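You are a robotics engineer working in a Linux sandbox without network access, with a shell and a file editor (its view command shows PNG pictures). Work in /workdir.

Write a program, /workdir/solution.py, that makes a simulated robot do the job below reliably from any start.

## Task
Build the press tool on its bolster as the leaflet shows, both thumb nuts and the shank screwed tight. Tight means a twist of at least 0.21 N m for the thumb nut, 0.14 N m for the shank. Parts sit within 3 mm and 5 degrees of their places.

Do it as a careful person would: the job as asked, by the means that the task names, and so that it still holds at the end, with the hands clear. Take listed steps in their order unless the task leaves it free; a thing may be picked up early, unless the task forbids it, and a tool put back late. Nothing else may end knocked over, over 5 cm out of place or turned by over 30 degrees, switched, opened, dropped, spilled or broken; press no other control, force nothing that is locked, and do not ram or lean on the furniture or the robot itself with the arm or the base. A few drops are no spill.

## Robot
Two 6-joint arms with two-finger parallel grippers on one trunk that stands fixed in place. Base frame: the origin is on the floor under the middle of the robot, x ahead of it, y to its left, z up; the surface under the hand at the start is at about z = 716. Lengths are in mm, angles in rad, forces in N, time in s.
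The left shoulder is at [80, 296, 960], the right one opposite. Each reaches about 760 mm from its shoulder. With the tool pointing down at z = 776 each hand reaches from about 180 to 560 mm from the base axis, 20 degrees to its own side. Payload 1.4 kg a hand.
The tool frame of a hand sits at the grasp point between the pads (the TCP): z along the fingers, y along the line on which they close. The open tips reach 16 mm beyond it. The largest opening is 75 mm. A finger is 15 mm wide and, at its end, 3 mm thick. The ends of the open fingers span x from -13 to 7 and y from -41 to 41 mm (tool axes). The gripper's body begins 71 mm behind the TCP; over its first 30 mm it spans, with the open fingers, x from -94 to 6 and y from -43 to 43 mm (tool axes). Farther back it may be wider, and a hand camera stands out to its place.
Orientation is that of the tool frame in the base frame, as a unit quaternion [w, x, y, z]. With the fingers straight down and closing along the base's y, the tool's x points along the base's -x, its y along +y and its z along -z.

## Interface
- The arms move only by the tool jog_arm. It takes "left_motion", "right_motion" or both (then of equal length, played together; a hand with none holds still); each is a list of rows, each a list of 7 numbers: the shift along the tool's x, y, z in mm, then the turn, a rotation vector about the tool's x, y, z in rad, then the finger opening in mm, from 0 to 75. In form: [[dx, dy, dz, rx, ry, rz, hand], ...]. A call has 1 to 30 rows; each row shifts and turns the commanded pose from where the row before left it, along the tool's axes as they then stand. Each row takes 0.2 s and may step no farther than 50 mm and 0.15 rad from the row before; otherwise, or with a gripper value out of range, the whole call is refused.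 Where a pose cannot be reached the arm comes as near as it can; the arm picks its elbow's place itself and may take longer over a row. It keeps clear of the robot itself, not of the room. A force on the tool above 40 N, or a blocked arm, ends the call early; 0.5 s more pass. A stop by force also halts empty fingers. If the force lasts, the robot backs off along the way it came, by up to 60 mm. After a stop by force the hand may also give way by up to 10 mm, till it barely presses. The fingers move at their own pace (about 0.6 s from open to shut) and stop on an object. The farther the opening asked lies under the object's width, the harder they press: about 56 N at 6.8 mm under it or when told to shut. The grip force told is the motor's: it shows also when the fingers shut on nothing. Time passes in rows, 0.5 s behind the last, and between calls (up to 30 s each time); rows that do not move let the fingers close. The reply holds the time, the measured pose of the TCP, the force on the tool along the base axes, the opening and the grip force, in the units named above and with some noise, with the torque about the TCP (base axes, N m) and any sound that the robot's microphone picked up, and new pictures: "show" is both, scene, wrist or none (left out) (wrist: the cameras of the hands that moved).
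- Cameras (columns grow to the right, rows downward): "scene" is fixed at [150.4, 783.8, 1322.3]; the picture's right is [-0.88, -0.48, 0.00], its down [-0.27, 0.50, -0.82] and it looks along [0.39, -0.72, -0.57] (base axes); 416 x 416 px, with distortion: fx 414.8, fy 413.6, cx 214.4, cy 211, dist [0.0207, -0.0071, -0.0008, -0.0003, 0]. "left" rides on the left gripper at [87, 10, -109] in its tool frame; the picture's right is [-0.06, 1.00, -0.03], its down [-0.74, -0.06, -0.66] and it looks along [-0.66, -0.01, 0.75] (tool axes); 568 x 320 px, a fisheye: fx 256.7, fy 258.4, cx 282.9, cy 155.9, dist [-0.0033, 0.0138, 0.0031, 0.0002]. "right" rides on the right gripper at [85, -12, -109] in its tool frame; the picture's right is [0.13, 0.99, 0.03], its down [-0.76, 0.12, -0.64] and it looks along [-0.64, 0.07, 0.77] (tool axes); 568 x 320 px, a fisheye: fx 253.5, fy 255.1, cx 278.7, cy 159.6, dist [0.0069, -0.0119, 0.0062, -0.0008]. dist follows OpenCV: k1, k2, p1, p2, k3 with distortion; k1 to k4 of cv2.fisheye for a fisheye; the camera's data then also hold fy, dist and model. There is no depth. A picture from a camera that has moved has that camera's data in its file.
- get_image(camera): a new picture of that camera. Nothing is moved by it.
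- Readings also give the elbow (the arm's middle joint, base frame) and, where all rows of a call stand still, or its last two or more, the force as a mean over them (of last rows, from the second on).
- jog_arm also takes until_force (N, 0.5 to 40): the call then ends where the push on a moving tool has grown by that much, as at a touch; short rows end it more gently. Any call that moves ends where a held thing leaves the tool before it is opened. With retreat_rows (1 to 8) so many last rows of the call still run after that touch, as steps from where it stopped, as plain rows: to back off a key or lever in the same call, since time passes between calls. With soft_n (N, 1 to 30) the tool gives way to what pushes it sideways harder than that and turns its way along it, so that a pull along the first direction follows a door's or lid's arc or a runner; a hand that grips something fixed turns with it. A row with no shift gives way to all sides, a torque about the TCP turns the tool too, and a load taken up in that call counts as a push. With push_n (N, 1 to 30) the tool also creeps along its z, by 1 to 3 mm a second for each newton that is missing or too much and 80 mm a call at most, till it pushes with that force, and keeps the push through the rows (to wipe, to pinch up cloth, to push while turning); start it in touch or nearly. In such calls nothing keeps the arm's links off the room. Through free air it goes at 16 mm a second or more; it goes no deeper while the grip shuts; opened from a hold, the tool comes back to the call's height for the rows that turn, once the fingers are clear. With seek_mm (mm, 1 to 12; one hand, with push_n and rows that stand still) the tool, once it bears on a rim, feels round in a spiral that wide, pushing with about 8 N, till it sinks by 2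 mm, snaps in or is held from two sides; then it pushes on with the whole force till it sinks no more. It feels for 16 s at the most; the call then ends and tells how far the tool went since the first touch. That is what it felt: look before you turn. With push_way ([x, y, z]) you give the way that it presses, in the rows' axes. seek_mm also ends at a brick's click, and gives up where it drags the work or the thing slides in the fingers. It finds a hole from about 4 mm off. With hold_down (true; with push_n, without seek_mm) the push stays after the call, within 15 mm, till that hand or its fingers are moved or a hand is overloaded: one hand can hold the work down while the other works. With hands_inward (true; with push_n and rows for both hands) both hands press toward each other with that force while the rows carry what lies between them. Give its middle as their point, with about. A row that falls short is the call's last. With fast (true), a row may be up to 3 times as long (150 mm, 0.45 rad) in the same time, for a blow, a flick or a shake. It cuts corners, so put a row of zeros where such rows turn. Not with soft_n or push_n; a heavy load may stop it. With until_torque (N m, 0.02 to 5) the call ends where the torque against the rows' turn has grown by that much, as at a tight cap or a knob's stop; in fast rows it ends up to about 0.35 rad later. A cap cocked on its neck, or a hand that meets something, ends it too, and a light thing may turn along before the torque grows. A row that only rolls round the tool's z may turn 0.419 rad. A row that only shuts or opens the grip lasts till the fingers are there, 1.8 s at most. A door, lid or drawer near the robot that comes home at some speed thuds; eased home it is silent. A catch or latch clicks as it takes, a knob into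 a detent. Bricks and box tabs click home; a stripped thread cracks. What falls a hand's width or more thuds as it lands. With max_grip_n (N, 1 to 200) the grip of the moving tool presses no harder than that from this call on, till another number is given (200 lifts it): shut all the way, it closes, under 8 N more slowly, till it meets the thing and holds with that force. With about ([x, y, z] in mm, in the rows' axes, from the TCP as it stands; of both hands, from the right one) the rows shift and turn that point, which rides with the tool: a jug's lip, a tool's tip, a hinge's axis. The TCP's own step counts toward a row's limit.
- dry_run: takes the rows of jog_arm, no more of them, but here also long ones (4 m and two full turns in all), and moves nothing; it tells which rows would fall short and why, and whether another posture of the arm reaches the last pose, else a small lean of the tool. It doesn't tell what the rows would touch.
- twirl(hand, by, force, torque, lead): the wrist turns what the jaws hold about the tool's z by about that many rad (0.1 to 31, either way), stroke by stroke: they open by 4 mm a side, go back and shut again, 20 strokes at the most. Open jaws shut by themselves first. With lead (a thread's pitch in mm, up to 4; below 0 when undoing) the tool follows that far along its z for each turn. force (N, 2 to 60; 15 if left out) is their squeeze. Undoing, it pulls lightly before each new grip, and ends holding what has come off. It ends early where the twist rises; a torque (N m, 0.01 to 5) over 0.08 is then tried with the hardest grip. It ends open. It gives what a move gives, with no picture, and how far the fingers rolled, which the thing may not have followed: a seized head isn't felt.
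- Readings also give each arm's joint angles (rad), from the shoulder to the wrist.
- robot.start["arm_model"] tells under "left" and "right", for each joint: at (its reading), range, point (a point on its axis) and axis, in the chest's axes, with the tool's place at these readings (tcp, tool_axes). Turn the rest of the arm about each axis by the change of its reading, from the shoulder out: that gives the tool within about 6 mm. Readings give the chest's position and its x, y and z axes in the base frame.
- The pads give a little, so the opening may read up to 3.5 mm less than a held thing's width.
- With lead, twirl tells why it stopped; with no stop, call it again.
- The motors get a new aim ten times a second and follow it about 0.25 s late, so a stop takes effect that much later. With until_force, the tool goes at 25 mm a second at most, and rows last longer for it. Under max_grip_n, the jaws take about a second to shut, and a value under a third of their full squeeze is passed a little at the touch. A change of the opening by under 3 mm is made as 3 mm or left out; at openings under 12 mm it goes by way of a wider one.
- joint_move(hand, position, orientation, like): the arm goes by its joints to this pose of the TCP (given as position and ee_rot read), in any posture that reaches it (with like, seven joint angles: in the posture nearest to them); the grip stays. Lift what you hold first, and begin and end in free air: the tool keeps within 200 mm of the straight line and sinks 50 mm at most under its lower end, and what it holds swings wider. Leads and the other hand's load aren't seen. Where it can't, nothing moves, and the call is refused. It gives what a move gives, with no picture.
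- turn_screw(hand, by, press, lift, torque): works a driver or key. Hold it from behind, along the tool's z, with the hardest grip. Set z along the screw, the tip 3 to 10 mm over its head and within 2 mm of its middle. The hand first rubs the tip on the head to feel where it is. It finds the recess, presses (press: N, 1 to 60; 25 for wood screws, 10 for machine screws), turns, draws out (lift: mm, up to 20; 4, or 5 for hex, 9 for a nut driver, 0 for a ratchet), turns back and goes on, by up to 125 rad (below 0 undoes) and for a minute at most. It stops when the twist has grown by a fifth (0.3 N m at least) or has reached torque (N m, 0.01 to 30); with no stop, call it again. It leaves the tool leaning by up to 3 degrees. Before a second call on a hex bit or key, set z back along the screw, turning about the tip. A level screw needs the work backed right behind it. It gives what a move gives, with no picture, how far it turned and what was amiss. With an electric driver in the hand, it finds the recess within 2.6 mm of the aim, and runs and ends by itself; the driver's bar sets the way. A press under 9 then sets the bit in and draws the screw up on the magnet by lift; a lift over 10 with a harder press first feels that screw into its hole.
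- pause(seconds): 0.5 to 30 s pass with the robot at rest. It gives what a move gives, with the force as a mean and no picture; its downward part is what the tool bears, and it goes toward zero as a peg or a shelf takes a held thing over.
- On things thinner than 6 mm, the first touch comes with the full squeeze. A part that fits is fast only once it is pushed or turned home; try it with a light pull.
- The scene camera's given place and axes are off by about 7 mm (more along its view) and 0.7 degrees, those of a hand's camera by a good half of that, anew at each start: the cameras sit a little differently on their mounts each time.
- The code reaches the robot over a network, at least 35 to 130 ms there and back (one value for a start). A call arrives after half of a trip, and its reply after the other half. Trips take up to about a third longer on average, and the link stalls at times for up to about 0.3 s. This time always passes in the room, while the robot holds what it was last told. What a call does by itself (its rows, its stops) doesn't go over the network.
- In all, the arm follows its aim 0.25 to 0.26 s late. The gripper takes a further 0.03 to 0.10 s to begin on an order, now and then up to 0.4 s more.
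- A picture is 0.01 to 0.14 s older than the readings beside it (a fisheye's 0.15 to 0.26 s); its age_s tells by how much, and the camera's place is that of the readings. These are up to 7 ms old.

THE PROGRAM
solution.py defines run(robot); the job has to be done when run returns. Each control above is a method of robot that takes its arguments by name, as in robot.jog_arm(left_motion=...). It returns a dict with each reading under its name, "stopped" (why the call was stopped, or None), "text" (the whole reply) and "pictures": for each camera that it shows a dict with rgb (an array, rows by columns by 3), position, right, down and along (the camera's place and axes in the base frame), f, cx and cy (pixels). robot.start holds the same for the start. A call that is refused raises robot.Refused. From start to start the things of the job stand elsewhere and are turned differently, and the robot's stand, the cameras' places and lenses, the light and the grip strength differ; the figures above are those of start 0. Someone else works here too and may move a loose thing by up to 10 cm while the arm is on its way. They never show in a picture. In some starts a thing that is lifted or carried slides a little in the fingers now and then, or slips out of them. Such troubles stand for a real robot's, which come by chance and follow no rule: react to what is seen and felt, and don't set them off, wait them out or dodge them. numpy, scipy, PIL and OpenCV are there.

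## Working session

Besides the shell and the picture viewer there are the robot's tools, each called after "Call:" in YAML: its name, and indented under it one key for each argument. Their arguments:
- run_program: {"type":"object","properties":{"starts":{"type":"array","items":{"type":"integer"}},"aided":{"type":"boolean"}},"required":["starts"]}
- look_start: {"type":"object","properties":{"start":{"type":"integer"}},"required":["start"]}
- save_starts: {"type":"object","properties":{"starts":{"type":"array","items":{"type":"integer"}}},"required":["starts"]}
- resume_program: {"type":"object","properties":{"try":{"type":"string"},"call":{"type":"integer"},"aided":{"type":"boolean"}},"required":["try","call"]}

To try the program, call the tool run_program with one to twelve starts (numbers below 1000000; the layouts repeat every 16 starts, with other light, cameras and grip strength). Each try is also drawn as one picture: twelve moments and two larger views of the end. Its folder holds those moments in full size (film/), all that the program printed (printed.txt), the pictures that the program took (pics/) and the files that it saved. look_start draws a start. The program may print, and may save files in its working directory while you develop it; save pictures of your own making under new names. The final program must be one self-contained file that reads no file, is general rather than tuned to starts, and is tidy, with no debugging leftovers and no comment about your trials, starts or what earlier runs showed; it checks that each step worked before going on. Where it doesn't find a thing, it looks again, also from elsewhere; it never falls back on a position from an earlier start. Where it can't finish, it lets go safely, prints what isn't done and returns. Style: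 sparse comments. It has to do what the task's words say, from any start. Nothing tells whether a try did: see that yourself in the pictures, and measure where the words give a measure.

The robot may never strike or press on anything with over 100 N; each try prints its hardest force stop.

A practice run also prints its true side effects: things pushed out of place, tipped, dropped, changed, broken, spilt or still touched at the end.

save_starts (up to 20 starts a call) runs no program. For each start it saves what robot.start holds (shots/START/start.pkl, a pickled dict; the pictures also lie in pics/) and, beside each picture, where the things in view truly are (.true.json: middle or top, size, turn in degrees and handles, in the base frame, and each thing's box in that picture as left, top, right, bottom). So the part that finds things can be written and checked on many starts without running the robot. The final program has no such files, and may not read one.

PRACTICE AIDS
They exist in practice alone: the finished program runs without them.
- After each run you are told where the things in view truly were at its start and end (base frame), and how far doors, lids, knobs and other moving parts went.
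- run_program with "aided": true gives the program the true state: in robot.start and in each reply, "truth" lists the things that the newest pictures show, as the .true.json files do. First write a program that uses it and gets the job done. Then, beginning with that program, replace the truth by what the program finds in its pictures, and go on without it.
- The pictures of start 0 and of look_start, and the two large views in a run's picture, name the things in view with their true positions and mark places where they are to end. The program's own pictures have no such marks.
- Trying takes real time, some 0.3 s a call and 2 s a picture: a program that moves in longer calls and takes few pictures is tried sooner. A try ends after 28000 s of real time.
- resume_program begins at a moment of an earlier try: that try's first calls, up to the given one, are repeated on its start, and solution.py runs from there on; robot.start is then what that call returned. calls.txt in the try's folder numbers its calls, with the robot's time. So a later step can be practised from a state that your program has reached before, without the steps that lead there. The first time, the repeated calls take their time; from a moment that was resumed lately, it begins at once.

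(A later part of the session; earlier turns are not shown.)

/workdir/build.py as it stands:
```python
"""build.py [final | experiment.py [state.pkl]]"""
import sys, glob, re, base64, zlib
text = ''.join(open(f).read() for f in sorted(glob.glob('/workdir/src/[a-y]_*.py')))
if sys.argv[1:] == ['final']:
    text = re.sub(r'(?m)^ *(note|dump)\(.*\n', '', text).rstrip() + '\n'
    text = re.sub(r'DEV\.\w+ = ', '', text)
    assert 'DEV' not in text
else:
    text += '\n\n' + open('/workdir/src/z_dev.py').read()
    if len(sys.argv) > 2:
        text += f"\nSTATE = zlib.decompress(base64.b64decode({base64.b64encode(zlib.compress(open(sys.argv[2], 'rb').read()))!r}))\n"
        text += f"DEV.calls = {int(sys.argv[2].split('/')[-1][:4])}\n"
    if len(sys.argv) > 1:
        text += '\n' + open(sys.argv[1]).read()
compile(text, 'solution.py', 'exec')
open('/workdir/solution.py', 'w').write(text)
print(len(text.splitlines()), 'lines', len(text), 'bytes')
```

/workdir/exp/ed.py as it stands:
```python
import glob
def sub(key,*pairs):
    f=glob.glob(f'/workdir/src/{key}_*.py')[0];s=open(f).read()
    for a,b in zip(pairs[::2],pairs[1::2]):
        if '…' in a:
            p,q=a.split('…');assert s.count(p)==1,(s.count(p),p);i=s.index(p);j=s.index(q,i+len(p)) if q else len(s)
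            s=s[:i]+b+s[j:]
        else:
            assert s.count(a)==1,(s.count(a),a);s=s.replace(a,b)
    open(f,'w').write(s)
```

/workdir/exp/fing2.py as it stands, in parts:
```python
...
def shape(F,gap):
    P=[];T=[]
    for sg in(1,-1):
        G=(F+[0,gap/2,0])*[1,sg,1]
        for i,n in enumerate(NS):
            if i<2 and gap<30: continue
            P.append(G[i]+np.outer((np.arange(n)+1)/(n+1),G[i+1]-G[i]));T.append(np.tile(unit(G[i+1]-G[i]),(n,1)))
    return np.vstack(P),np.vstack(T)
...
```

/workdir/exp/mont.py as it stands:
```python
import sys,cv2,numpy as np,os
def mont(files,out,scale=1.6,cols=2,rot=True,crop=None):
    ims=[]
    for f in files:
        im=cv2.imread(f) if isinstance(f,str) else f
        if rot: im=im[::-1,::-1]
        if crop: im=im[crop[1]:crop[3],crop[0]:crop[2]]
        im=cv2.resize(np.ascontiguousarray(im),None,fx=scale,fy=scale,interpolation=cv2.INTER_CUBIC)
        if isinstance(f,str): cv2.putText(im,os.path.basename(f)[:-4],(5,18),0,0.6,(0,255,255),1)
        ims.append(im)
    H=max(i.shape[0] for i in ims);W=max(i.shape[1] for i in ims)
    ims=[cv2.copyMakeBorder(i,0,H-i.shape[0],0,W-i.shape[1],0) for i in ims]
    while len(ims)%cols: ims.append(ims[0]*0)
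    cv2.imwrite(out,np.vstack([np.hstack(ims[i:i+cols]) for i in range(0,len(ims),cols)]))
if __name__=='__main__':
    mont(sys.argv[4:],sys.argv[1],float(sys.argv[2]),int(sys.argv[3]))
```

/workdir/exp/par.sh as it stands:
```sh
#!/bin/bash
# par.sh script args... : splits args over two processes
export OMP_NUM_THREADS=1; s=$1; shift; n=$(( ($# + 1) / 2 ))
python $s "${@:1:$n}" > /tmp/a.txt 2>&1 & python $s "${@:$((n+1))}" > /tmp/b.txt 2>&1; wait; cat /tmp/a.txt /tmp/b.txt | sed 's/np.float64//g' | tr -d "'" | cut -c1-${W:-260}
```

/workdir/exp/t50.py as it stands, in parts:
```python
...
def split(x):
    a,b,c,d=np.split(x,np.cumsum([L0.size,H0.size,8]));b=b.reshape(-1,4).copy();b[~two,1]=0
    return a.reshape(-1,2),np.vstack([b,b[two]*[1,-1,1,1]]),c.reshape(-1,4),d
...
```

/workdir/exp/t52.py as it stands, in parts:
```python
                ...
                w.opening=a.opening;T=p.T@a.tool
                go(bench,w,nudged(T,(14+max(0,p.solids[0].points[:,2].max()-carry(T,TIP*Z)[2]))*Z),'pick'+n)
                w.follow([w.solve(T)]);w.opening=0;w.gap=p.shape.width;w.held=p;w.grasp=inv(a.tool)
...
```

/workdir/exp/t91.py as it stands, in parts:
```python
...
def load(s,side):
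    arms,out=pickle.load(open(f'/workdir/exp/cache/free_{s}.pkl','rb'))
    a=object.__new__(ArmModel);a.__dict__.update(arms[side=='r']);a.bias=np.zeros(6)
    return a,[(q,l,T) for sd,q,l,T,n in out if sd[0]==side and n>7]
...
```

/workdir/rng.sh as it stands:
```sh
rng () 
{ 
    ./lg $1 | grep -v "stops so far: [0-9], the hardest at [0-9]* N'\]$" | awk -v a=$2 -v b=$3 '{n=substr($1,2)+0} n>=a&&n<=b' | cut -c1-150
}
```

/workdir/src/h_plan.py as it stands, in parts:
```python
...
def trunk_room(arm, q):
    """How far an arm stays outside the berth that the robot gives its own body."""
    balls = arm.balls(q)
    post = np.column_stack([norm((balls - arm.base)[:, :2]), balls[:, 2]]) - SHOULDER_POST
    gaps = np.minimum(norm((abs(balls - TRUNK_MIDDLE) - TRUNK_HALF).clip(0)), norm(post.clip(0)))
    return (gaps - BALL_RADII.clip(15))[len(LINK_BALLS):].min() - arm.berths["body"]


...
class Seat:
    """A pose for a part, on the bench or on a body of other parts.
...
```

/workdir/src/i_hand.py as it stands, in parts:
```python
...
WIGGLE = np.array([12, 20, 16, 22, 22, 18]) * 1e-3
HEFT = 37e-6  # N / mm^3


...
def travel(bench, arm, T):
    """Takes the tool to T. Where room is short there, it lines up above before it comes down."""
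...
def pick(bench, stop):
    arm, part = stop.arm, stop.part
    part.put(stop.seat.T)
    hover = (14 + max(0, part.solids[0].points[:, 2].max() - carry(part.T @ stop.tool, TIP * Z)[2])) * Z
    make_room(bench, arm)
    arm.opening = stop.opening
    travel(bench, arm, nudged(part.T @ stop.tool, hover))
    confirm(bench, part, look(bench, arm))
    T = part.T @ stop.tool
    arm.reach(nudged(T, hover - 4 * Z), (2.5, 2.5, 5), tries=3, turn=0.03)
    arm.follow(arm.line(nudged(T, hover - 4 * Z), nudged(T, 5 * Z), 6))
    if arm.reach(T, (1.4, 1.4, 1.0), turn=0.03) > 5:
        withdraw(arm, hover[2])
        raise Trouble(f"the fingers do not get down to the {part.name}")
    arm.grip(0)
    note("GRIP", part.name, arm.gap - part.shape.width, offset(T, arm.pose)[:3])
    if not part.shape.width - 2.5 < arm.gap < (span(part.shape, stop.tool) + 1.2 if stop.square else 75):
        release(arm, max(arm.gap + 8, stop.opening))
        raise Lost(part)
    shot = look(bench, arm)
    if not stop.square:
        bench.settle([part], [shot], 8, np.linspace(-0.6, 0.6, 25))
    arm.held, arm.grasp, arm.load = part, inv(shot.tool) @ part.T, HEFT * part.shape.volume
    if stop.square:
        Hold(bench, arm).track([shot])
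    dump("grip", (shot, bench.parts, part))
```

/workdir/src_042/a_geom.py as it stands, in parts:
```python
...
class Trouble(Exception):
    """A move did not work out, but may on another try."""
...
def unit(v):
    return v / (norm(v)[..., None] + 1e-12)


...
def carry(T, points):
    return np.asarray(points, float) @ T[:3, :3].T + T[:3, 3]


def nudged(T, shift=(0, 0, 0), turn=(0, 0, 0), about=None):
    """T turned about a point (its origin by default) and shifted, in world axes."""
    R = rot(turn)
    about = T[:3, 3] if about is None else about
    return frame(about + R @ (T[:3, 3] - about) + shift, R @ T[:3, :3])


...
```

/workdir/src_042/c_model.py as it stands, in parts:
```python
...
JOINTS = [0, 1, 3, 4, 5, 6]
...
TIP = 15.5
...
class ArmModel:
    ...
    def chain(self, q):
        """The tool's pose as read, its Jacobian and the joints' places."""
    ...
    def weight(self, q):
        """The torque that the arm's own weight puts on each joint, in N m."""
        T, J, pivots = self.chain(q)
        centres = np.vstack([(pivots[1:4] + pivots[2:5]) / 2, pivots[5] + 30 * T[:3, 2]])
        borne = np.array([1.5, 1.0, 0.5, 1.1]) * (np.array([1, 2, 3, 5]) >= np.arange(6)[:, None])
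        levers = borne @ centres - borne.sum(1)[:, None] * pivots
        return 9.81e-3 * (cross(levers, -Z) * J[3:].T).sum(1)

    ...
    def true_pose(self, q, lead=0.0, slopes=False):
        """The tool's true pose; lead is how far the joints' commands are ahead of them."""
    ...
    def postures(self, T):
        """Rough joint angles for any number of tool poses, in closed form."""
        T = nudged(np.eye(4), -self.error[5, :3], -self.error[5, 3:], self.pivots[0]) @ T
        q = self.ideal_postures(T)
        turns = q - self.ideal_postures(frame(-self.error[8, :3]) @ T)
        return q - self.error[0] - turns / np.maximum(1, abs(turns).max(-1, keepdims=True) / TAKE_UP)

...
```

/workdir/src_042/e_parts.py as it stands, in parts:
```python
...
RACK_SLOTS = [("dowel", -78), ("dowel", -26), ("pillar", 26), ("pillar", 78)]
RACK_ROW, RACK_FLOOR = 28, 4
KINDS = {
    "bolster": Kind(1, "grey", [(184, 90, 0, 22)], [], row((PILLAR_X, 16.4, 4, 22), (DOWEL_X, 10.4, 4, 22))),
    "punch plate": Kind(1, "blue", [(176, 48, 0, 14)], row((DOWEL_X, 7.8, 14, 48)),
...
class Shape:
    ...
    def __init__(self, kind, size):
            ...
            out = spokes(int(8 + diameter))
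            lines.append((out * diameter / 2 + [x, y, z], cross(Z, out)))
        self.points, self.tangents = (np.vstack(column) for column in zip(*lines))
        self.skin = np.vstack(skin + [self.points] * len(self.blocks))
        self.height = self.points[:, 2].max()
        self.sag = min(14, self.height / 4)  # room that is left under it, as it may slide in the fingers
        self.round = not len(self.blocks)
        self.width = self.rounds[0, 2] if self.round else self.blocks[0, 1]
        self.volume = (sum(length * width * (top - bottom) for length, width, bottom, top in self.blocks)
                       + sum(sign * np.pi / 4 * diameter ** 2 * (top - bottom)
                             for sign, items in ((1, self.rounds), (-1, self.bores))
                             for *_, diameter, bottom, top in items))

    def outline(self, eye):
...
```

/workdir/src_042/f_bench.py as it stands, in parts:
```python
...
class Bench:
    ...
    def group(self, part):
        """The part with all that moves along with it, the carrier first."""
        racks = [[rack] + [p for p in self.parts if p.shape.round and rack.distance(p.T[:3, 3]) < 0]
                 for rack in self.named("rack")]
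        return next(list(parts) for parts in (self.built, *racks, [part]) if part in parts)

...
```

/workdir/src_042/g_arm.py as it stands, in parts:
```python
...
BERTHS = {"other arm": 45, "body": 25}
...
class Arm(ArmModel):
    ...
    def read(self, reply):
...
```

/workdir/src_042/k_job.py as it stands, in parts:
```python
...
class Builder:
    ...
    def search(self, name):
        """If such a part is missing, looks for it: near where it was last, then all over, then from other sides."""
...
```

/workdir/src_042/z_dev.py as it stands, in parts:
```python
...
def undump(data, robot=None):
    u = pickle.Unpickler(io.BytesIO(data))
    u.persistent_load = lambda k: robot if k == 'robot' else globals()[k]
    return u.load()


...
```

```bash
cd /workdir && . ./rng.sh; rng 042_start290 1787 1821 | grep -v "align\|look\|route\|track" | cut -c1-140 | head -64; rng 042_start290 1900 2010 | grep  "held up\|PECK\|TROUBLE\|way\|GRIP" | cut -c1-200; python - <<'EOF'
import pickle,numpy as np
R=pickle.load(open('/workdir/runs/042_start290/replies.pkl','rb'))
for n,name,kw,o in R:
    if 1788<=n<=1812 and 'left_position' in o: print(n,name,[k for k in kw if 'motion' in k or k=='hand'],o['left_joint angles'],o['left_position'],o['left_ft_force'])
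EOF
```

```text
[1787 2466] GRIP punch plate -0.16 [0.1 0.2 -0.8]
[1788 2466] way 7.59 [(array([435., -64., 0]), np.int64(0), 48, np.float64(0.0)), (array([573., -112., 70]), np.int64(0), 48, np.float64(5.5
[1796 2480] !! coarse 0.07 0.35 [-5 8 0]
[1796 2480] !! again [8.5 -6.1 0.8 -1.7 4.3 -3.9]
[1798 2482] !! coarse 0.20 0.40 [3 -5 0]
[1798 2482] !! again [1.8 -0.1 -1.6 -1.7 3 0]
[1800 2484] slide 0.00 0 -58.54
[1800 2484] steady [0 0 0] [-0.5 0.4 0.3 3 -1.1 0.3] 0.72 133 149
[1800 2484] SIGHT [18.9 -11.5 81.4] [-62.4 -73 -1.7]
[1800 2484] reach 0 [-13.8 8 -44.4] [3.2 3.6 0.1] 24.07
[1802 2488] trim [5 -22 120 -14 10 -7] left [-2 35 -30 62 5 0]
[1802 2488] reach 1 [-2.2 7.4 -35.5] [2.5 3.4 0.7] 18.64
[1803 2490] trim [-6 46 0 34 4 0] left [1 25 0 41 4 0]
[1803 2490] reach 2 [-6.1 4.1 -22.8] [2.1 2.8 0.2] 12.50
[1804 2492] trim [0 26 0 39 0 0] left [0 5 0 39 1 -1]
[1804 2492] reach 3 [-5.8 3.8 -8] [1.4 1.7 0.2] 5.71
[1806 2495] trim [0 4 0 37 0 0] left [1 -8 12 27 1 1]
[1806 2495] !! held up [44.4 35.5 22.8 8 3.2] [21.4 12.1 11 8.4 7.7]
[1809 2497] slide 9.19 2 -18.64
[1809 2497] steady [0 0 0] [-1.1 1.1 0.2 1.3 -3.4 0.9] 0.84 132 142
[1809 2497] SIGHT [11.6 -7.9 81.6] [-27.3 -67.6 -1.6]
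[1809 2497] reach 0 [-6.3 4.3 -44.6] [1.2 3.3 0.1] 22.89
[1810 2501] trim [-4 0 120 -64 -12 9] left [-1 -4 -6 45 9 -3]
[1810 2501] reach 1 [-2.7 2.4 -9.8] [1.5 1.6 0.3] 5.65
[1812 2504] trim [0 10 0 23 4 0] left [0 19 0 42 7 0]
[1812 2504] reach 2 [-4.8 5.1 -20.5] [2.5 2.9 0.5] 11.52
[1813 2506] trim [0 21 0 43 10 0] left [-1 11 2 38 -2 0]
[1813 2506] !! held up [44.6 9.8 20.5 13.8] [13.2 5.4 10.4 9]
[1815 2507] !! coarse 0.35 0.49 [1 3 0]
[1816 2507] slide 19.76 0 -43.93
[1816 2507] steady [0 0 0] [-1.1 1 0.3 2.5 -2.6 0.9] 0.85 85 129
[1816 2507] SIGHT [13 -11.4 86.6] [-68.8 -110.6 -1.9]
[1816 2507] reach 0 [-7.5 7.6 -49.5] [3.5 5.7 0.1] 26.21
[1817 2511] trim [-5 60 0 61 -6 3] left [-2 17 -1 43 9 -3]
[1817 2511] reach 1 [-2.8 5.3 -19.3] [2.2 2.4 0.4] 10.65
[1818 2514] trim [0 21 0 35 13 -3] left [-1 12 0 39 -1 -3]
[1818 2514] reach 2 [-4.9 4.4 -14] [1.6 2.6 -0.3] 8.33
[1820 2516] trim [0 12 0 39 0 -4] left [0 5 3 41 0 -3]
[1820 2516] !! held up [49.5 19.3 14 11] [16.6 9.1 9 9.5]
[1902 2642] !! held up [35.6 25.4 16.3 10.3 11.9] [16.1 12.8 10.3 6.6 8.6]
[1917 2663] !! held up [2.3 2.8 3] [5.2 6 6.4]
[1925 2676] !! held up [2.5 11.1 10.7 4.1 14.8 8.9] [6.3 5.3 4.7 9.2 7.5 4.7]
[1928 2677] TROUBLE the punch plate does not go in 
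[1930 2684] way 7.59 [(array([582., -122., 143]), np.int64(0), 48, np.float64(0.0)), (array([573., -112., 70]), np.int64(0), 48, np.float64(5.59))]
[1957 2724] !! held up [1.4 6.6 6.1 0 9.1 7.4 11.3] [4.4 6.3 4.9 2.1 5.2 2.3 3]
[1975 2752] PECK punch plate 1 [0 0] [-1.4 0.7 -11.8] [-1.8 1.1] -11.03
[1993 2776] PECK punch plate 2 [0 0] [-0.7 -0.4 -0.9] [0.7 -2.7] -0.10
[2007 2799] PECK punch plate 3 [0.2 0] [2.6 -1.8 -1.3] [1.8 -1.7] -0.25
1789 jog_arm ['left_motion'] [0.681, 0.766, 0.0, 1.815, -0.269, 1.309, -0.239] [451.3, -58.7, 782.8] [6.9, -6.9, -8.2]
1790 jog_arm ['left_motion'] [0.606, 1.225, 0.0, 0.464, 0.63, 1.279, -0.276] [584.8, -107.2, 887.5] [-11.2, 7.8, -3.9]
1791 joint_move ['hand'] [0.607, 1.223, 0.0, 0.461, 0.609, 1.281, -0.276] [588.0, -111.0, 893.1] [-7.7, 5.7, -5.1]
1793 jog_arm ['right_motion'] [0.607, 1.225, 0.0, 0.454, 0.609, 1.279, -0.276] [589.0, -111.2, 895.5] [-3.6, 1.7, -3.5]
1794 joint_move ['hand'] [0.607, 1.225, 0.0, 0.454, 0.609, 1.279, -0.276] [589.0, -111.2, 895.5] [-1.8, 2.4, -3.8]
1797 jog_arm ['left_motion'] [0.607, 1.225, 0.0, 0.454, 0.609, 1.279, -0.276] [589.0, -111.2, 895.5] [-2.1, 2.1, -4.5]
1799 jog_arm ['left_motion'] [0.607, 1.225, 0.0, 0.454, 0.609, 1.279, -0.276] [589.0, -111.2, 895.5] [-2.3, 1.7, -4.3]
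1801 jog_arm ['left_motion'] [0.597, 1.148, 0.0, 0.475, 0.564, 1.276, -0.295] [600.0, -110.9, 944.6] [13.9, -10.0, -2.0]
1802 jog_arm ['left_motion'] [0.613, 1.168, 0.0, 0.604, 0.532, 1.285, -0.283] [581.6, -110.1, 883.5] [-11.5, 9.8, -5.6]
1803 jog_arm ['left_motion'] [0.606, 1.189, 0.0, 0.604, 0.525, 1.285, -0.283] [584.2, -106.5, 871.0] [-9.0, 7.7, -3.6]
1804 jog_arm ['left_motion'] [0.606, 1.211, 0.0, 0.604, 0.525, 1.283, -0.283] [582.2, -105.3, 857.2] [-10.1, 8.1, -5.6]
1805 jog_arm ['left_motion'] [0.606, 1.204, 0.0, 0.579, 0.553, 1.283, -0.283] [582.5, -104.6, 867.1] [9.4, -5.7, -5.3]
1806 jog_arm ['left_motion'] [0.606, 1.222, 0.0, 0.592, 0.536, 1.283, -0.283] [581.7, -104.6, 852.9] [-2.1, 1.4, -3.1]
1807 jog_arm ['left_motion'] [0.6, 1.15, 0.0, 0.613, 0.52, 1.281, -0.283] [588.0, -105.5, 893.4] [8.7, -4.9, -4.2]
1810 jog_arm ['left_motion'] [0.599, 1.154, 0.0, 0.738, 0.41, 1.26, -0.272] [582.9, -104.4, 857.1] [6.8, -4.6, -4.1]
1811 jog_arm ['left_motion'] [0.599, 1.121, 0.0, 0.744, 0.407, 1.241, -0.272] [583.0, -108.0, 877.0] [11.3, -6.7, -4.0]
1812 jog_arm ['left_motion'] [0.599, 1.145, 0.0, 0.738, 0.391, 1.258, -0.271] [586.1, -107.5, 866.2] [3.9, -2.4, -0.9]
```

```bash
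cd /workdir/exp
cat > t122.py <<'EOF'
from off import *
H=[]
for d in sorted(glob.glob('/workdir/runs/04[02]_start*')):
    r=[]
    for tag in ('state_fit_punch_plate','state_fit_thin_punch'):
        b=undump(open(sorted(glob.glob(d+f'/*{tag}.pkl'))[0],'rb').read());r.append(b)
    k=int(np.argmax([abs(r[0].arms[i].habit[:,3]-r[1].arms[i].habit[:,3]).sum() for i in (0,1)]))
    a,c=r[0].arms[k],r[1].arms[k]
    print(d[-3:],k,'load',a.habit[1:5,3],'->',c.habit[1:5,3],'sd',np.sqrt(c.habit_cov[1:4,3,3]),'J4',a.habit[3,:3],c.habit[3,:3],'%.2f'%(HEFT*r[0].bench.shapes['punch plate'].volume))
EOF
export OMP_NUM_THREADS=1; python t122.py
```

```text
272 1 load [0.76 0.95 0.46 1.08] -> [0.8  0.94 0.46 1.19] sd [0.15 0.25 0.08] J4 [17.68  1.74 -1.97] [17.65  1.74 -1.45] 3.12
274 0 load [1.18 1.76 1.65 1.79] -> [0.93 1.03 1.28 1.4 ] sd [0.09 0.16 0.03] J4 [18.43  1.74  1.1 ] [18.33  1.72  0.4 ] 3.59
276 1 load [1.49 1.15 1.54 1.92] -> [1.2  1.11 1.32 1.4 ] sd [0.13 0.22 0.24] J4 [12.32  1.67 -0.9 ] [12.01  1.68 -1.04] 3.41
277 1 load [1.1  0.91 0.86 1.39] -> [0.85 0.84 1.1  0.97] sd [0.14 0.26 0.29] J4 [14.76  1.7  -2.69] [15.18  1.7  -2.67] 3.55
278 1 load [1.32 0.82 2.08 1.54] -> [1.06 0.75 1.22 1.27] sd [0.12 0.22 0.08] J4 [10.59  1.7  -4.17] [11.33  1.75  0.86] 3.91
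280 0 load [1.53 0.81 1.21 1.94] -> [1.1  0.53 1.27 1.54] sd [0.11 0.23 0.28] J4 [14.82  1.64  1.37] [15.11  1.64  1.62] 3.59
282 1 load [1.21 0.98 1.11 1.68] -> [0.95 0.85 1.03 1.21] sd [0.12 0.26 0.26] J4 [14.18  1.88 -3.01] [13.92  1.89 -3.17] 3.54
284 0 load [1.3  1.   1.47 1.91] -> [0.88 1.18 0.93 1.56] sd [0.11 0.24 0.06] J4 [15.2   1.68 -0.61] [15.22  1.68 -1.54] 3.58
285 1 load [0.71 1.03 1.33 1.37] -> [0.79 0.94 1.17 0.93] sd [0.12 0.24 0.08] J4 [14.6   1.74 -5.01] [14.78  1.75 -4.86] 3.67
287 1 load [1. 1. 1. 1.] -> [0.89 0.64 0.86 0.97] sd [0.16 0.21 0.12] J4 [14.4  1.7 -1.3] [16.43  1.72 -1.53] 3.36
289 1 load [1.7  0.92 1.37 1.58] -> [1.22 0.84 1.34 0.96] sd [0.14 0.24 0.24] J4 [13.38  1.68  1.44] [13.11  1.68  1.56] 3.60
290 0 load [1.31 0.88 1.76 1.7 ] -> [1.06 1.09 1.32 1.42] sd [0.09 0.16 0.03] J4 [16.8   1.7   0.62] [16.88  1.71 -0.54] 3.58
291 1 load [0.98 0.95 1.1  1.15] -> [0.78 0.79 1.12 0.93] sd [0.14 0.25 0.26] J4 [16.52  1.7  -0.43] [16.52  1.7  -0.52] 3.53
295 1 load [1.4  0.97 1.09 1.09] -> [1.01 1.04 0.91 0.75] sd [0.13 0.26 0.22] J4 [12.65  1.72  2.12] [12.33  1.73  1.98] 3.74
297 1 load [0.94 1.   0.99 0.87] -> [0.7  0.95 0.69 0.76] sd [0.14 0.25 0.1 ] J4 [14.3   1.7  -1.23] [14.69  1.72  0.52] 3.58
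299 1 load [1.   1.06 0.42 0.92] -> [0.82 1.02 0.57 0.92] sd [0.14 0.25 0.13] J4 [17.55  1.73 -3.67] [17.53  1.73 -5.27] 3.86
300 0 load [1.37 1.02 1.58 1.83] -> [0.94 1.07 1.07 1.49] sd [0.11 0.22 0.06] J4 [13.07  1.77 -1.6 ] [12.65  1.74 -3.04] 3.57
302 1 load [1.55 1.02 1.12 1.96] -> [1.   0.84 1.1  1.24] sd [0.13 0.26 0.25] J4 [18.14  1.81 -0.9 ] [18.    1.82 -0.9 ] 3.66
303 1 load [1. 1. 1. 1.] -> [0.6  1.43 0.17 0.94] sd [0.16 0.21 0.11] J4 [14.4  1.7 -1.3] [13.99  1.71 -2.63] 3.38
319 1 load [1. 1. 1. 1.] -> [0.71 0.87 0.54 0.83] sd [0.16 0.22 0.11] J4 [14.4  1.7 -1.3] [15.13  1.7  -1.43] 3.38
```

```bash
cd /workdir/exp && cat > t123.py <<'EOF'
from off import *
import re,collections
M=collections.defaultdict(list)
for d in sorted(glob.glob('/workdir/runs/04[02]_start*'))+sorted(glob.glob('/workdir/runs/039_start*')):
    b=undump(open(sorted(glob.glob(d+'/*state_fit_dowel.pkl'))[0],'rb').read())
    G=[(int(l[1:].split()[0]),re.search(r'GRIP ([a-z ]+) ',l).group(1)) for l in open(d+'/log.txt') if 'GRIP' in l]
    R=pickle.load(open(d+'/replies.pkl','rb'));last={};S=collections.defaultdict(list)
    for n,name,kw,o in R:
        if 'left_position' not in o: continue
        for arm in b.arms:
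            s=arm.side;q=np.array(o[s+'_joint angles'])[JOINTS];p=last.get(s,q);last[s]=q
            rows=kw.get(s+'_motion')
            if rows is None or not 4<len(rows)<22 or any(rows[-1][:6]) or q[1]-p[1]>-0.025 or o['stopped']: continue
            T,J,_=arm.chain(q);dz=T[2,3]-arm.chain(p)[0][2,3]
            if not 12<dz<60: continue
            tau=J.T@np.r_[o[s+'_ft_force'],np.array(o[s+'_torque'])*1e3]
            held=o[s+'_finger_force']>30 and o[s+'_finger_gap']>5
            kind=[k for c,k in G if c<=n][-1] if held else None
            S[s,kind].append((tau[1],(9.2+1.95*abs(arm.weight(q)[1]))*80,-J[2,1]))
    for (s,kind),v in S.items():
        if kind and len(S.get((s,None),[]))>3:
            e=np.array(S[s,None]);a=np.median(e[:,0]/e[:,1]);v=np.array(v)
            M[kind].append((np.median((v[:,0]-a*v[:,1])/v[:,2]),HEFT*b.bench.shapes[kind].volume))
for k,v in M.items():
    v=np.array(v);print(k,len(v),np.percentile(v[:,0],[10,25,50,75,90]),v[:,1].mean().round(2))
EOF
export OMP_NUM_THREADS=1; python t123.py
```

```text
dowel 36 [-0.51 -0.17  0.26  0.58  1.3 ] 0.15
spacer 41 [-1.06 -0.56 -0.02  0.39  1.02] 0.1
pillar 37 [0.23 0.87 1.18 1.71 2.2 ] 0.66
spring 45 [-0.2   0.18  0.91  1.5   1.84] 0.45
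thin punch 45 [-0.54 -0.11  0.42  0.92  1.51] 0.11
bush 46 [-1.21 -0.62  0.26  0.98  1.47] 0.19
thick punch 30 [-0.44  0.12  0.7   1.21  1.57] 0.22
thumb nut 37 [-0.49 -0.23  0.5   0.96  1.18] 0.23
shank 34 [-3.1   0.53  1.43  2.1   2.85] 0.84
die plate 29 [3.64 4.21 4.69 5.09 5.69] 2.15
stripper plate 32 [-0.66  0.72  1.28  1.68  2.1 ] 1.52
punch plate 29 [2.02 2.31 2.75 3.41 3.84] 3.59
head plate 30 [3.03 3.58 3.92 4.36 4.97] 1.87
```

```bash
cd /workdir/exp && cat > e94.py <<'EOF'
from ed import sub
sub('i', '''HEFT = 37e-6  # N / mm^3
''', '', 'HEFT * part.shape.volume', 'part.shape.weight')
sub('e', '''        self.volume = (sum(…
    def outline(self, eye)''', '''        volume = (sum(length * width * (top - bottom) for length, width, bottom, top in self.blocks)
                  + sum(sign * np.pi / 4 * diameter ** 2 * (top - bottom)
                        for sign, items in ((1, self.rounds), (-1, self.bores)) for *_, diameter, bottom, top in items))
        self.weight = volume * (ALUMINIUM if kind.colour in ("red", "blue") else STEEL)
''', '''RACK_ROW, RACK_FLOOR = 28, 4
''', '''RACK_ROW, RACK_FLOOR = 28, 4
STEEL, ALUMINIUM = 75e-6, 27e-6  # N / mm^3
''')
EOF
python e94.py; grep -n "volume" ../src/*.py; cd ..; . ./rng.sh; rng 042_start303 960 1160 | grep -v "align\|look\|track\|cand\|trim\|reach " | cut -c1-170 | grep -v "route" | tail -32; rng 042_start303 960 967 | grep route;  python - <<'EOF'
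import pickle,numpy as np
R=pickle.load(open('/workdir/runs/042_start303/replies.pkl','rb'))
for n,name,kw,o in R:
    if n in (966,1025,1027,1028,1029) or 1148<n<1158:
        if 'left_position' in o: print(n,name,[len(v) for k,v in kw.items() if 'motion' in k],o['left_joint angles'],o['left_position'])
EOF
```

```text
../src/e_parts.py:72:        volume = (sum(length * width * (top - bottom) for length, width, bottom, top in self.blocks)
../src/e_parts.py:75:        self.weight = volume * (ALUMINIUM if kind.colour in ("red", "blue") else STEEL)
[963 1358] base [0 0] [0 0 0 0.1 -0.3 0.2] 0.90
[963 1358] SEEN thin punch 0.00 0.50 [0 0.5] 43.92 20.75 0.56 [0.1 0 0.2] 0.82
[963 1358] PLAN thick punch [180.5 285.4 22.8]
[963 1358] way 6.77 [(array([181., 285., 0]), np.int64(0), -18, np.float64(0.55)), (array([378., 368., 4]), np.int64(0), -18, np.float64(0.5)), (array
[966 1373] !! jog_arm None ["left hand out of reach, approached as far as the arm can: row 20 (row 20: the arm would meet the robot's body; short by 4
[968 1376] PLAN thick punch [180.5 285.4 22.8]
[968 1376] way 7.74 [(array([184., 254., 0]), np.int64(0), -18, np.float64(1.52)), (array([378., 368., 4]), np.int64(0), -18, np.float64(0.5)), (array
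[968 1376] drags [3.1 -31.8 0] [None, None, None, None, None, None, None, None, None, None, None, None, None, None, None, None, None, None, None, None
[968 1376] TROUBLE the thick punch is not where it was 
[993 1432] SEARCH thick punch [180.5 285.4 0] 7 []
[1022 1473] SEARCH thick punch [180.5 285.4 0] 16 [(array([180.4, 285.2, 22.8]), np.float64(1.0))]
[1022 1473] PLAN thick punch [180.4 285.2 22.8]
[1022 1473] way 6.79 [(array([180., 285., 0]), np.int64(0), -18, np.float64(0.57)), (array([378., 368., 4]), np.int64(0), -18, np.float64(0.5)), (arra
[1026 1490] !! refused it found no way there; nothing moved
[1027 1491] !! jog_arm None ["left hand out of reach, approached as far as the arm can: row 1 (row 1: the arm would meet the robot's body; short by 5.
[1029 1493] PLAN thick punch [180.4 285.2 22.8]
[1029 1493] way 7.76 [(array([183., 253., 0]), np.int64(0), -18, np.float64(1.54)), (array([378., 368., 4]), np.int64(0), -18, np.float64(0.5)), (arra
[1029 1493] drags [3.1 -31.8 0] [None, None, None, None, None, None, None, None, None, None, None, None, None, None, None, None, None, None, None, Non
[1029 1493] TROUBLE the thick punch is not where it was 
[1054 1553] SEARCH thick punch [180.4 285.2 0] 7 []
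[1083 1594] SEARCH thick punch [180.4 285.2 0] 16 []
[1150 1684] SEARCH thick punch [180.4 285.2 0] 37 [(array([180.4, 285.2, 22.8]), np.float64(0.9999999999999999))]
[1150 1684] PLAN thick punch [180.4 285.2 22.8]
[1150 1684] way 6.80 [(array([180., 285., 0]), np.int64(0), -18, np.float64(0.58)), (array([378., 368., 4]), np.int64(0), -18, np.float64(0.5)), (arra
[1155 1704] was [180.4 285.2 22.8]
[1155 1704] confirm [0.6 0.5 0] 0.89 0.64
[1158 1708] GRIP thick punch -1.23 [-0.8 -0.9 -0.2]
[1159 1708] way 6.22 [(array([180., 284., 0]), np.int64(0), -18, np.float64(0.0)), (array([378., 368., 4]), np.int64(0), -18, np.float64(0.5)), (array
[963 1358] route 0.00 -80.34 27.00
[965 1368] route 40.00 -6.99 3.79
[965 1368] route 120.00 73.01 19.79
[965 1368] route 140.00 93.01 27.00
966 jog_arm [20] [0.305, 0.284, 0.0, 2.489, 0.712, 1.644, -0.194] [177.5, 284.2, 795.6]
1025 jog_arm [19] [0.312, 0.295, 0.0, 2.485, 0.709, 1.639, -0.182] [177.3, 282.3, 794.1]
1027 jog_arm [1] [0.316, 0.295, 0.0, 2.485, 0.688, 1.639, -0.18] [181.2, 280.4, 791.6]
1028 jog_arm [4] [0.318, 0.295, 0.0, 2.485, 0.688, 1.639, -0.18] [181.2, 280.3, 791.6]
1029 joint_move [] [0.318, 0.295, 0.0, 2.485, 0.688, 1.641, -0.18] [181.4, 280.6, 791.7]
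1149 joint_move [] [-0.918, 0.08, 0.0, 1.883, 1.176, 1.59, 0.003] [207.9, 498.1, 944.7]
1151 jog_arm [18] [-0.918, 0.08, 0.0, 1.883, 1.176, 1.59, 0.003] [207.9, 498.1, 944.7]
1152 joint_move [] [-0.918, 0.08, 0.0, 1.883, 1.176, 1.59, 0.003] [207.9, 498.1, 944.7]
1153 jog_arm [19] [0.305, 0.304, 0.0, 2.487, 0.688, 1.642, -0.188] [179.9, 283.1, 791.0]
1154 joint_move [] [0.305, 0.302, 0.0, 2.487, 0.677, 1.641, -0.188] [182.2, 282.5, 789.8]
1156 jog_arm [2] [0.311, 0.36, 0.0, 2.503, 0.607, 1.639, -0.188] [180.5, 282.0, 775.7]
1157 jog_arm [7] [0.314, 0.382, 0.0, 2.503, 0.579, 1.641, -0.185] [182.1, 281.2, 770.2]
```

```bash
cd /workdir/exp && cat > e95.py <<'EOF'
from ed import sub
sub('h', 'def raised(arm, q, height):…    return up.clip(', '''def detour(arm, T, lift):
    """The shift that lifts the tool from T, and takes it round the trunk where that is near."""
    shift = lift * Z
    while shift[0] < lift - 12 and trunk_room(arm, arm.postures(nudged(T, shift))) < 0:
        shift += 3 * X
    return shift


def raised(arm, q, height):
    """Joint angles with the tool lifted to a height, and drawn in if it has to be."""
    T = arm.true_pose(q)
    shift, inward = detour(arm, T, max(0, height - T[2, 3])), unit((arm.base - T[:3, 3]) * [1, 1, 0])
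    for back in range(0, 150, 5):
        up = q + arm.postures(nudged(T, shift + back * inward)) - arm.postures(T)
        if up[2] > min(q[2], 0.6) - 0.01:
            break
''')
sub('i', '''    hover = (14 + max(0, part.solids[0].points[:, 2].max() - carry(part.T @ stop.tool, TIP * Z)[2])) * Z
''', '''    T = part.T @ stop.tool
    hover = detour(arm, T, 14 + max(0, part.solids[0].points[:, 2].max() - carry(T, TIP * Z)[2]))
''', '''    travel(bench, arm, nudged(part.T @ stop.tool, hover))''', '''    travel(bench, arm, nudged(T, hover))''')
sub('k', '''            if not stops:
                for arm in self.arms:
                    arm.berths.update(BERTHS)
''', '''            if not stops and self.arms[0].berths != BERTHS:
                for arm in self.arms:
                    arm.berths.update(BERTHS)
                raise Trouble(f"there is little room round the {part.name}")
            if not stops:
''')
EOF
python e95.py; sed -i 's/go(bench,w,nudged(T,(14+max(0,p.solids\[0\].points\[:,2\].max()-carry(T,TIP\*Z)\[2\]))\*Z)/go(bench,w,nudged(T,detour(w,T,14+max(0,p.solids[0].points[:,2].max()-carry(T,TIP*Z)[2])))/' t52.py; grep -c detour t52.py; export OMP_NUM_THREADS=1; ./par.sh t52.py 255 241 235 238 | cut -c1-200; cd ..; python build.py; python exp/lint.py
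```

```text
1
15 54 s len 163 lined 10 lookdiee2.8 lookspar2.5 thih:b-2a2 thihx2 lookheae2.5 lookthut3.2 shakx2
1 50 s len 141 lined 10 lookdiee2.6 lookspar2.6 lookspar2.7 lookstre2.7 lookbush2.6 lookpune2.7 lookheae2.7 lookthut2.6
11 43 s len 145 lined 13 lookspar3.2 lookspar3.4 lookpilr2.9 lookthut2.5 lookthut2.6
14 52 s len 155 lined 13 lookdowl2.4 lookdiee3.2 lookspar3.5 lookpilr2.8 lookpilr3.1 lookpune2.6 thihx2 lookheae2.7 lookthut2.6 lookthut2.5
2610 lines 134034 bytes
unused import base64
unused import zlib
unused def undump
find_leaflet 1016 {'self'}
survey_poses 2292 {'self'}
unused def persistent_id
persistent_id 2539 {'self'}
unused def reducer_override
reducer_override 2545 {'self'}
attrs {'__setstate__', 'persistent_load'}
globals set()
methods ['persistent_id', 'reducer_override']
undefined set()
```

```bash
cd /workdir && . ./rng.sh; rng 042_start297 700 760 | grep -v "align\|look\|route\|track\|base\|steady" | cut -c1-130 | head -60
```

```text
[700 1029] SIGHT [1.8 1.4 21.9] [6.5 -12.2 -1.6]
[700 1029] reach 0 [-0.3 -0.4 -0.9] [0 0.2 0.4] 1.13
[703 1033] SIGHT [-0.4 0.2 14.6] [-2.5 -0.1 -2.1]
[704 1036] lower 0.00 [-0.7 0.6 14.6] [-3.2 0.3 -1.5] [4.4 3.9 3.6]
[705 1039] lower 4 [-0.2 0.3 14] [-2.1 -2 -1.9] [-3.4 -1.5 6.8]
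[707 1039] SIGHT [0.2 -0.1 14.3] [-4.5 -0.8 -3.6]
[707 1039] PECK punch plate 3 [0 -0.2] [-0.4 0.5 -1] [0.2 -0.1] -0.93
[707 1039] reach 0 [-0.5 -0.3 7.2] [0.7 -0.5 0.2] 3.73
[709 1043] trim [0 -16 0 3 -2 -3] left [-1 -1 3 -1 1 0]
[709 1043] reach 1 [-0.6 0 2] [0.1 -0.2 -0.1] 1.07
[711 1043] SIGHT [0.7 1.9 19.3] [8.5 -7.4 4.4]
[711 1043] reach 0 [0.2 -1.4 1.7] [-0.1 -0.1 -1.1] 3.08
[713 1048] trim [0 -3 0 0 7 4] left [-2 7 0 2 1 -2]
[713 1048] reach 1 [-0.1 -1.6 -3.1] [-0.2 0.6 0.3] 3.46
[715 1050] trim [0 7 0 4 6 -2] left [0 -9 0 0 2 0]
[715 1050] reach 2 [0.3 -0.2 4.6] [0.6 -0.2 -0.2] 1.67
[717 1053] trim [0 -10 0 0 2 0] left [1 13 0 1 0 1]
[717 1053] reach 3 [-0.7 0 -6.6] [-0.1 1 -0.2] 2.55
[718 1055] trim [0 14 0 0 -2 2] left [-1 -6 2 0 -1 1]
[718 1055] reach 4 [-0.4 -0.6 2.8] [0.5 0.1 -0.3] 1.73
[721 1056] SIGHT [1.9 0.5 17.4] [-1.1 -12.5 0.3]
[721 1056] PECK punch plate 4 [0 -0.2] [1.4 1.5 1.7] [1.9 0.5] 1.88
[721 1056] reach 0 [-1.4 -0.3 4.1] [0.5 0.1 0] 2.25
[723 1061] trim [0 -9 0 5 -4 0] left [1 2 1 4 1 2]
[723 1061] reach 1 [-1.1 -0.8 0.4] [0 0.3 -0.1] 0.78
[725 1061] SIGHT [2.7 2.1 21] [8.8 -15 -0.9]
[725 1061] reach 0 [-1.3 -1.3 0] [-0.1 0.3 0.2] 3.70
[726 1065] trim [0 0 0 7 0 0] left [0 -1 1 3 0 -1]
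[726 1065] reach 1 [-0.8 -0.9 0] [0 0.2 0.5] 2.35
[727 1067] trim [0 0 0 5 0 -2] left [0 0 0 5 0 2]
[727 1067] reach 2 [-1 -0.9 0] [0 0.2 -0.7] 2.85
[728 1069] trim [0 0 0 5 0 2] left [0 0 1 0 -1 1]
[728 1069] reach 3 [-0.1 -0.2 -0.1] [0.2 0 -0.2] 0.53
[731 1071] SIGHT [-0.3 -0.2 14.5] [-3.7 0.6 4.2]
[732 1074] lower 0.00 [-0.2 -0.3 14] [-5.9 -0.6 4.2] [6.2 4.5 4.4]
[733 1076] lower 4 [-0.5 0 10.2] [-8.8 -2.9 4.7] [-6.1 -3.5 4]
[735 1076] SIGHT [-0.3 -0.5 10.6] [-76.2 2.6 4.9]
[735 1076] PECK punch plate 5 [0 -0.2] [-0.2 0.2 -0.9] [-0.3 -0.5] 0.15
[735 1076] reach 0 [-0.8 -0.9 10.9] [4.7 -0.7 -0.3] 7.23
[737 1081] trim [-23 -65 77 -64 -61 -9] left [2 8 31 -23 -3 -2]
[737 1081] reach 1 [-3.1 1.6 -9.6] [-0.1 0.3 0.6] 5.18
[738 1083] trim [6 0 38 -28 0 -3] left [2 17 6 -2 -9 -1]
[738 1083] reach 2 [-2.7 1.9 -9.9] [-0.1 1.3 0.3] 5.40
[739 1085] trim [0 20 0 4 -16 0] left [0 20 -1 2 -12 1]
[739 1085] !! held up [-10.9 9.6 9.9 9.7] [2.5 5.3 5 4.2]
[742 1087] slide 0.20 0 -144.77
[742 1087] SIGHT [8.6 2.2 49.3] [4.8 -40.4 -7.2]
[742 1087] reach 0 [-5.1 0.3 -12.3] [0.1 1.7 0.5] 6.88
[743 1091] trim [0 0 46 -25 -18 -2] left [0 -4 -3 6 -1 0]
[743 1091] reach 1 [0.2 0.1 0.7] [0.1 0.3 0.2] 0.50
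[745 1091] SIGHT [1.4 0.7 36.6] [6.8 -16 -2]
[745 1091] reach 0 [-0.2 0.2 -0.1] [0 0.4 0.5] 0.78
[748 1095] SIGHT [-2.4 -1.7 21.8] [-10.6 9.7 0.4]
[748 1095] PECK punch plate 7 [0 0] [-2.1 -1.4 -8.7] [-2.4 -1.7] -8.52
[748 1095] reach 0 [4.1 2.5 -0.3] [1 -1.1 0] 2.84
[749 1099] trim [0 0 0 -20 0 0] left [0 0 2 3 0 0]
[749 1099] reach 1 [-1 -0.8 0] [0.3 -0.1 0] 0.75
[751 1099] SIGHT [1.5 1.9 22.5] [3.7 -6.1 -0.2]
[751 1099] reach 0 [0.4 -1.1 -1.4] [0.2 -0.2 0.1] 2.43
[752 1103] trim [0 0 0 0 6 0] left [0 0 -1 0 0 0]
```

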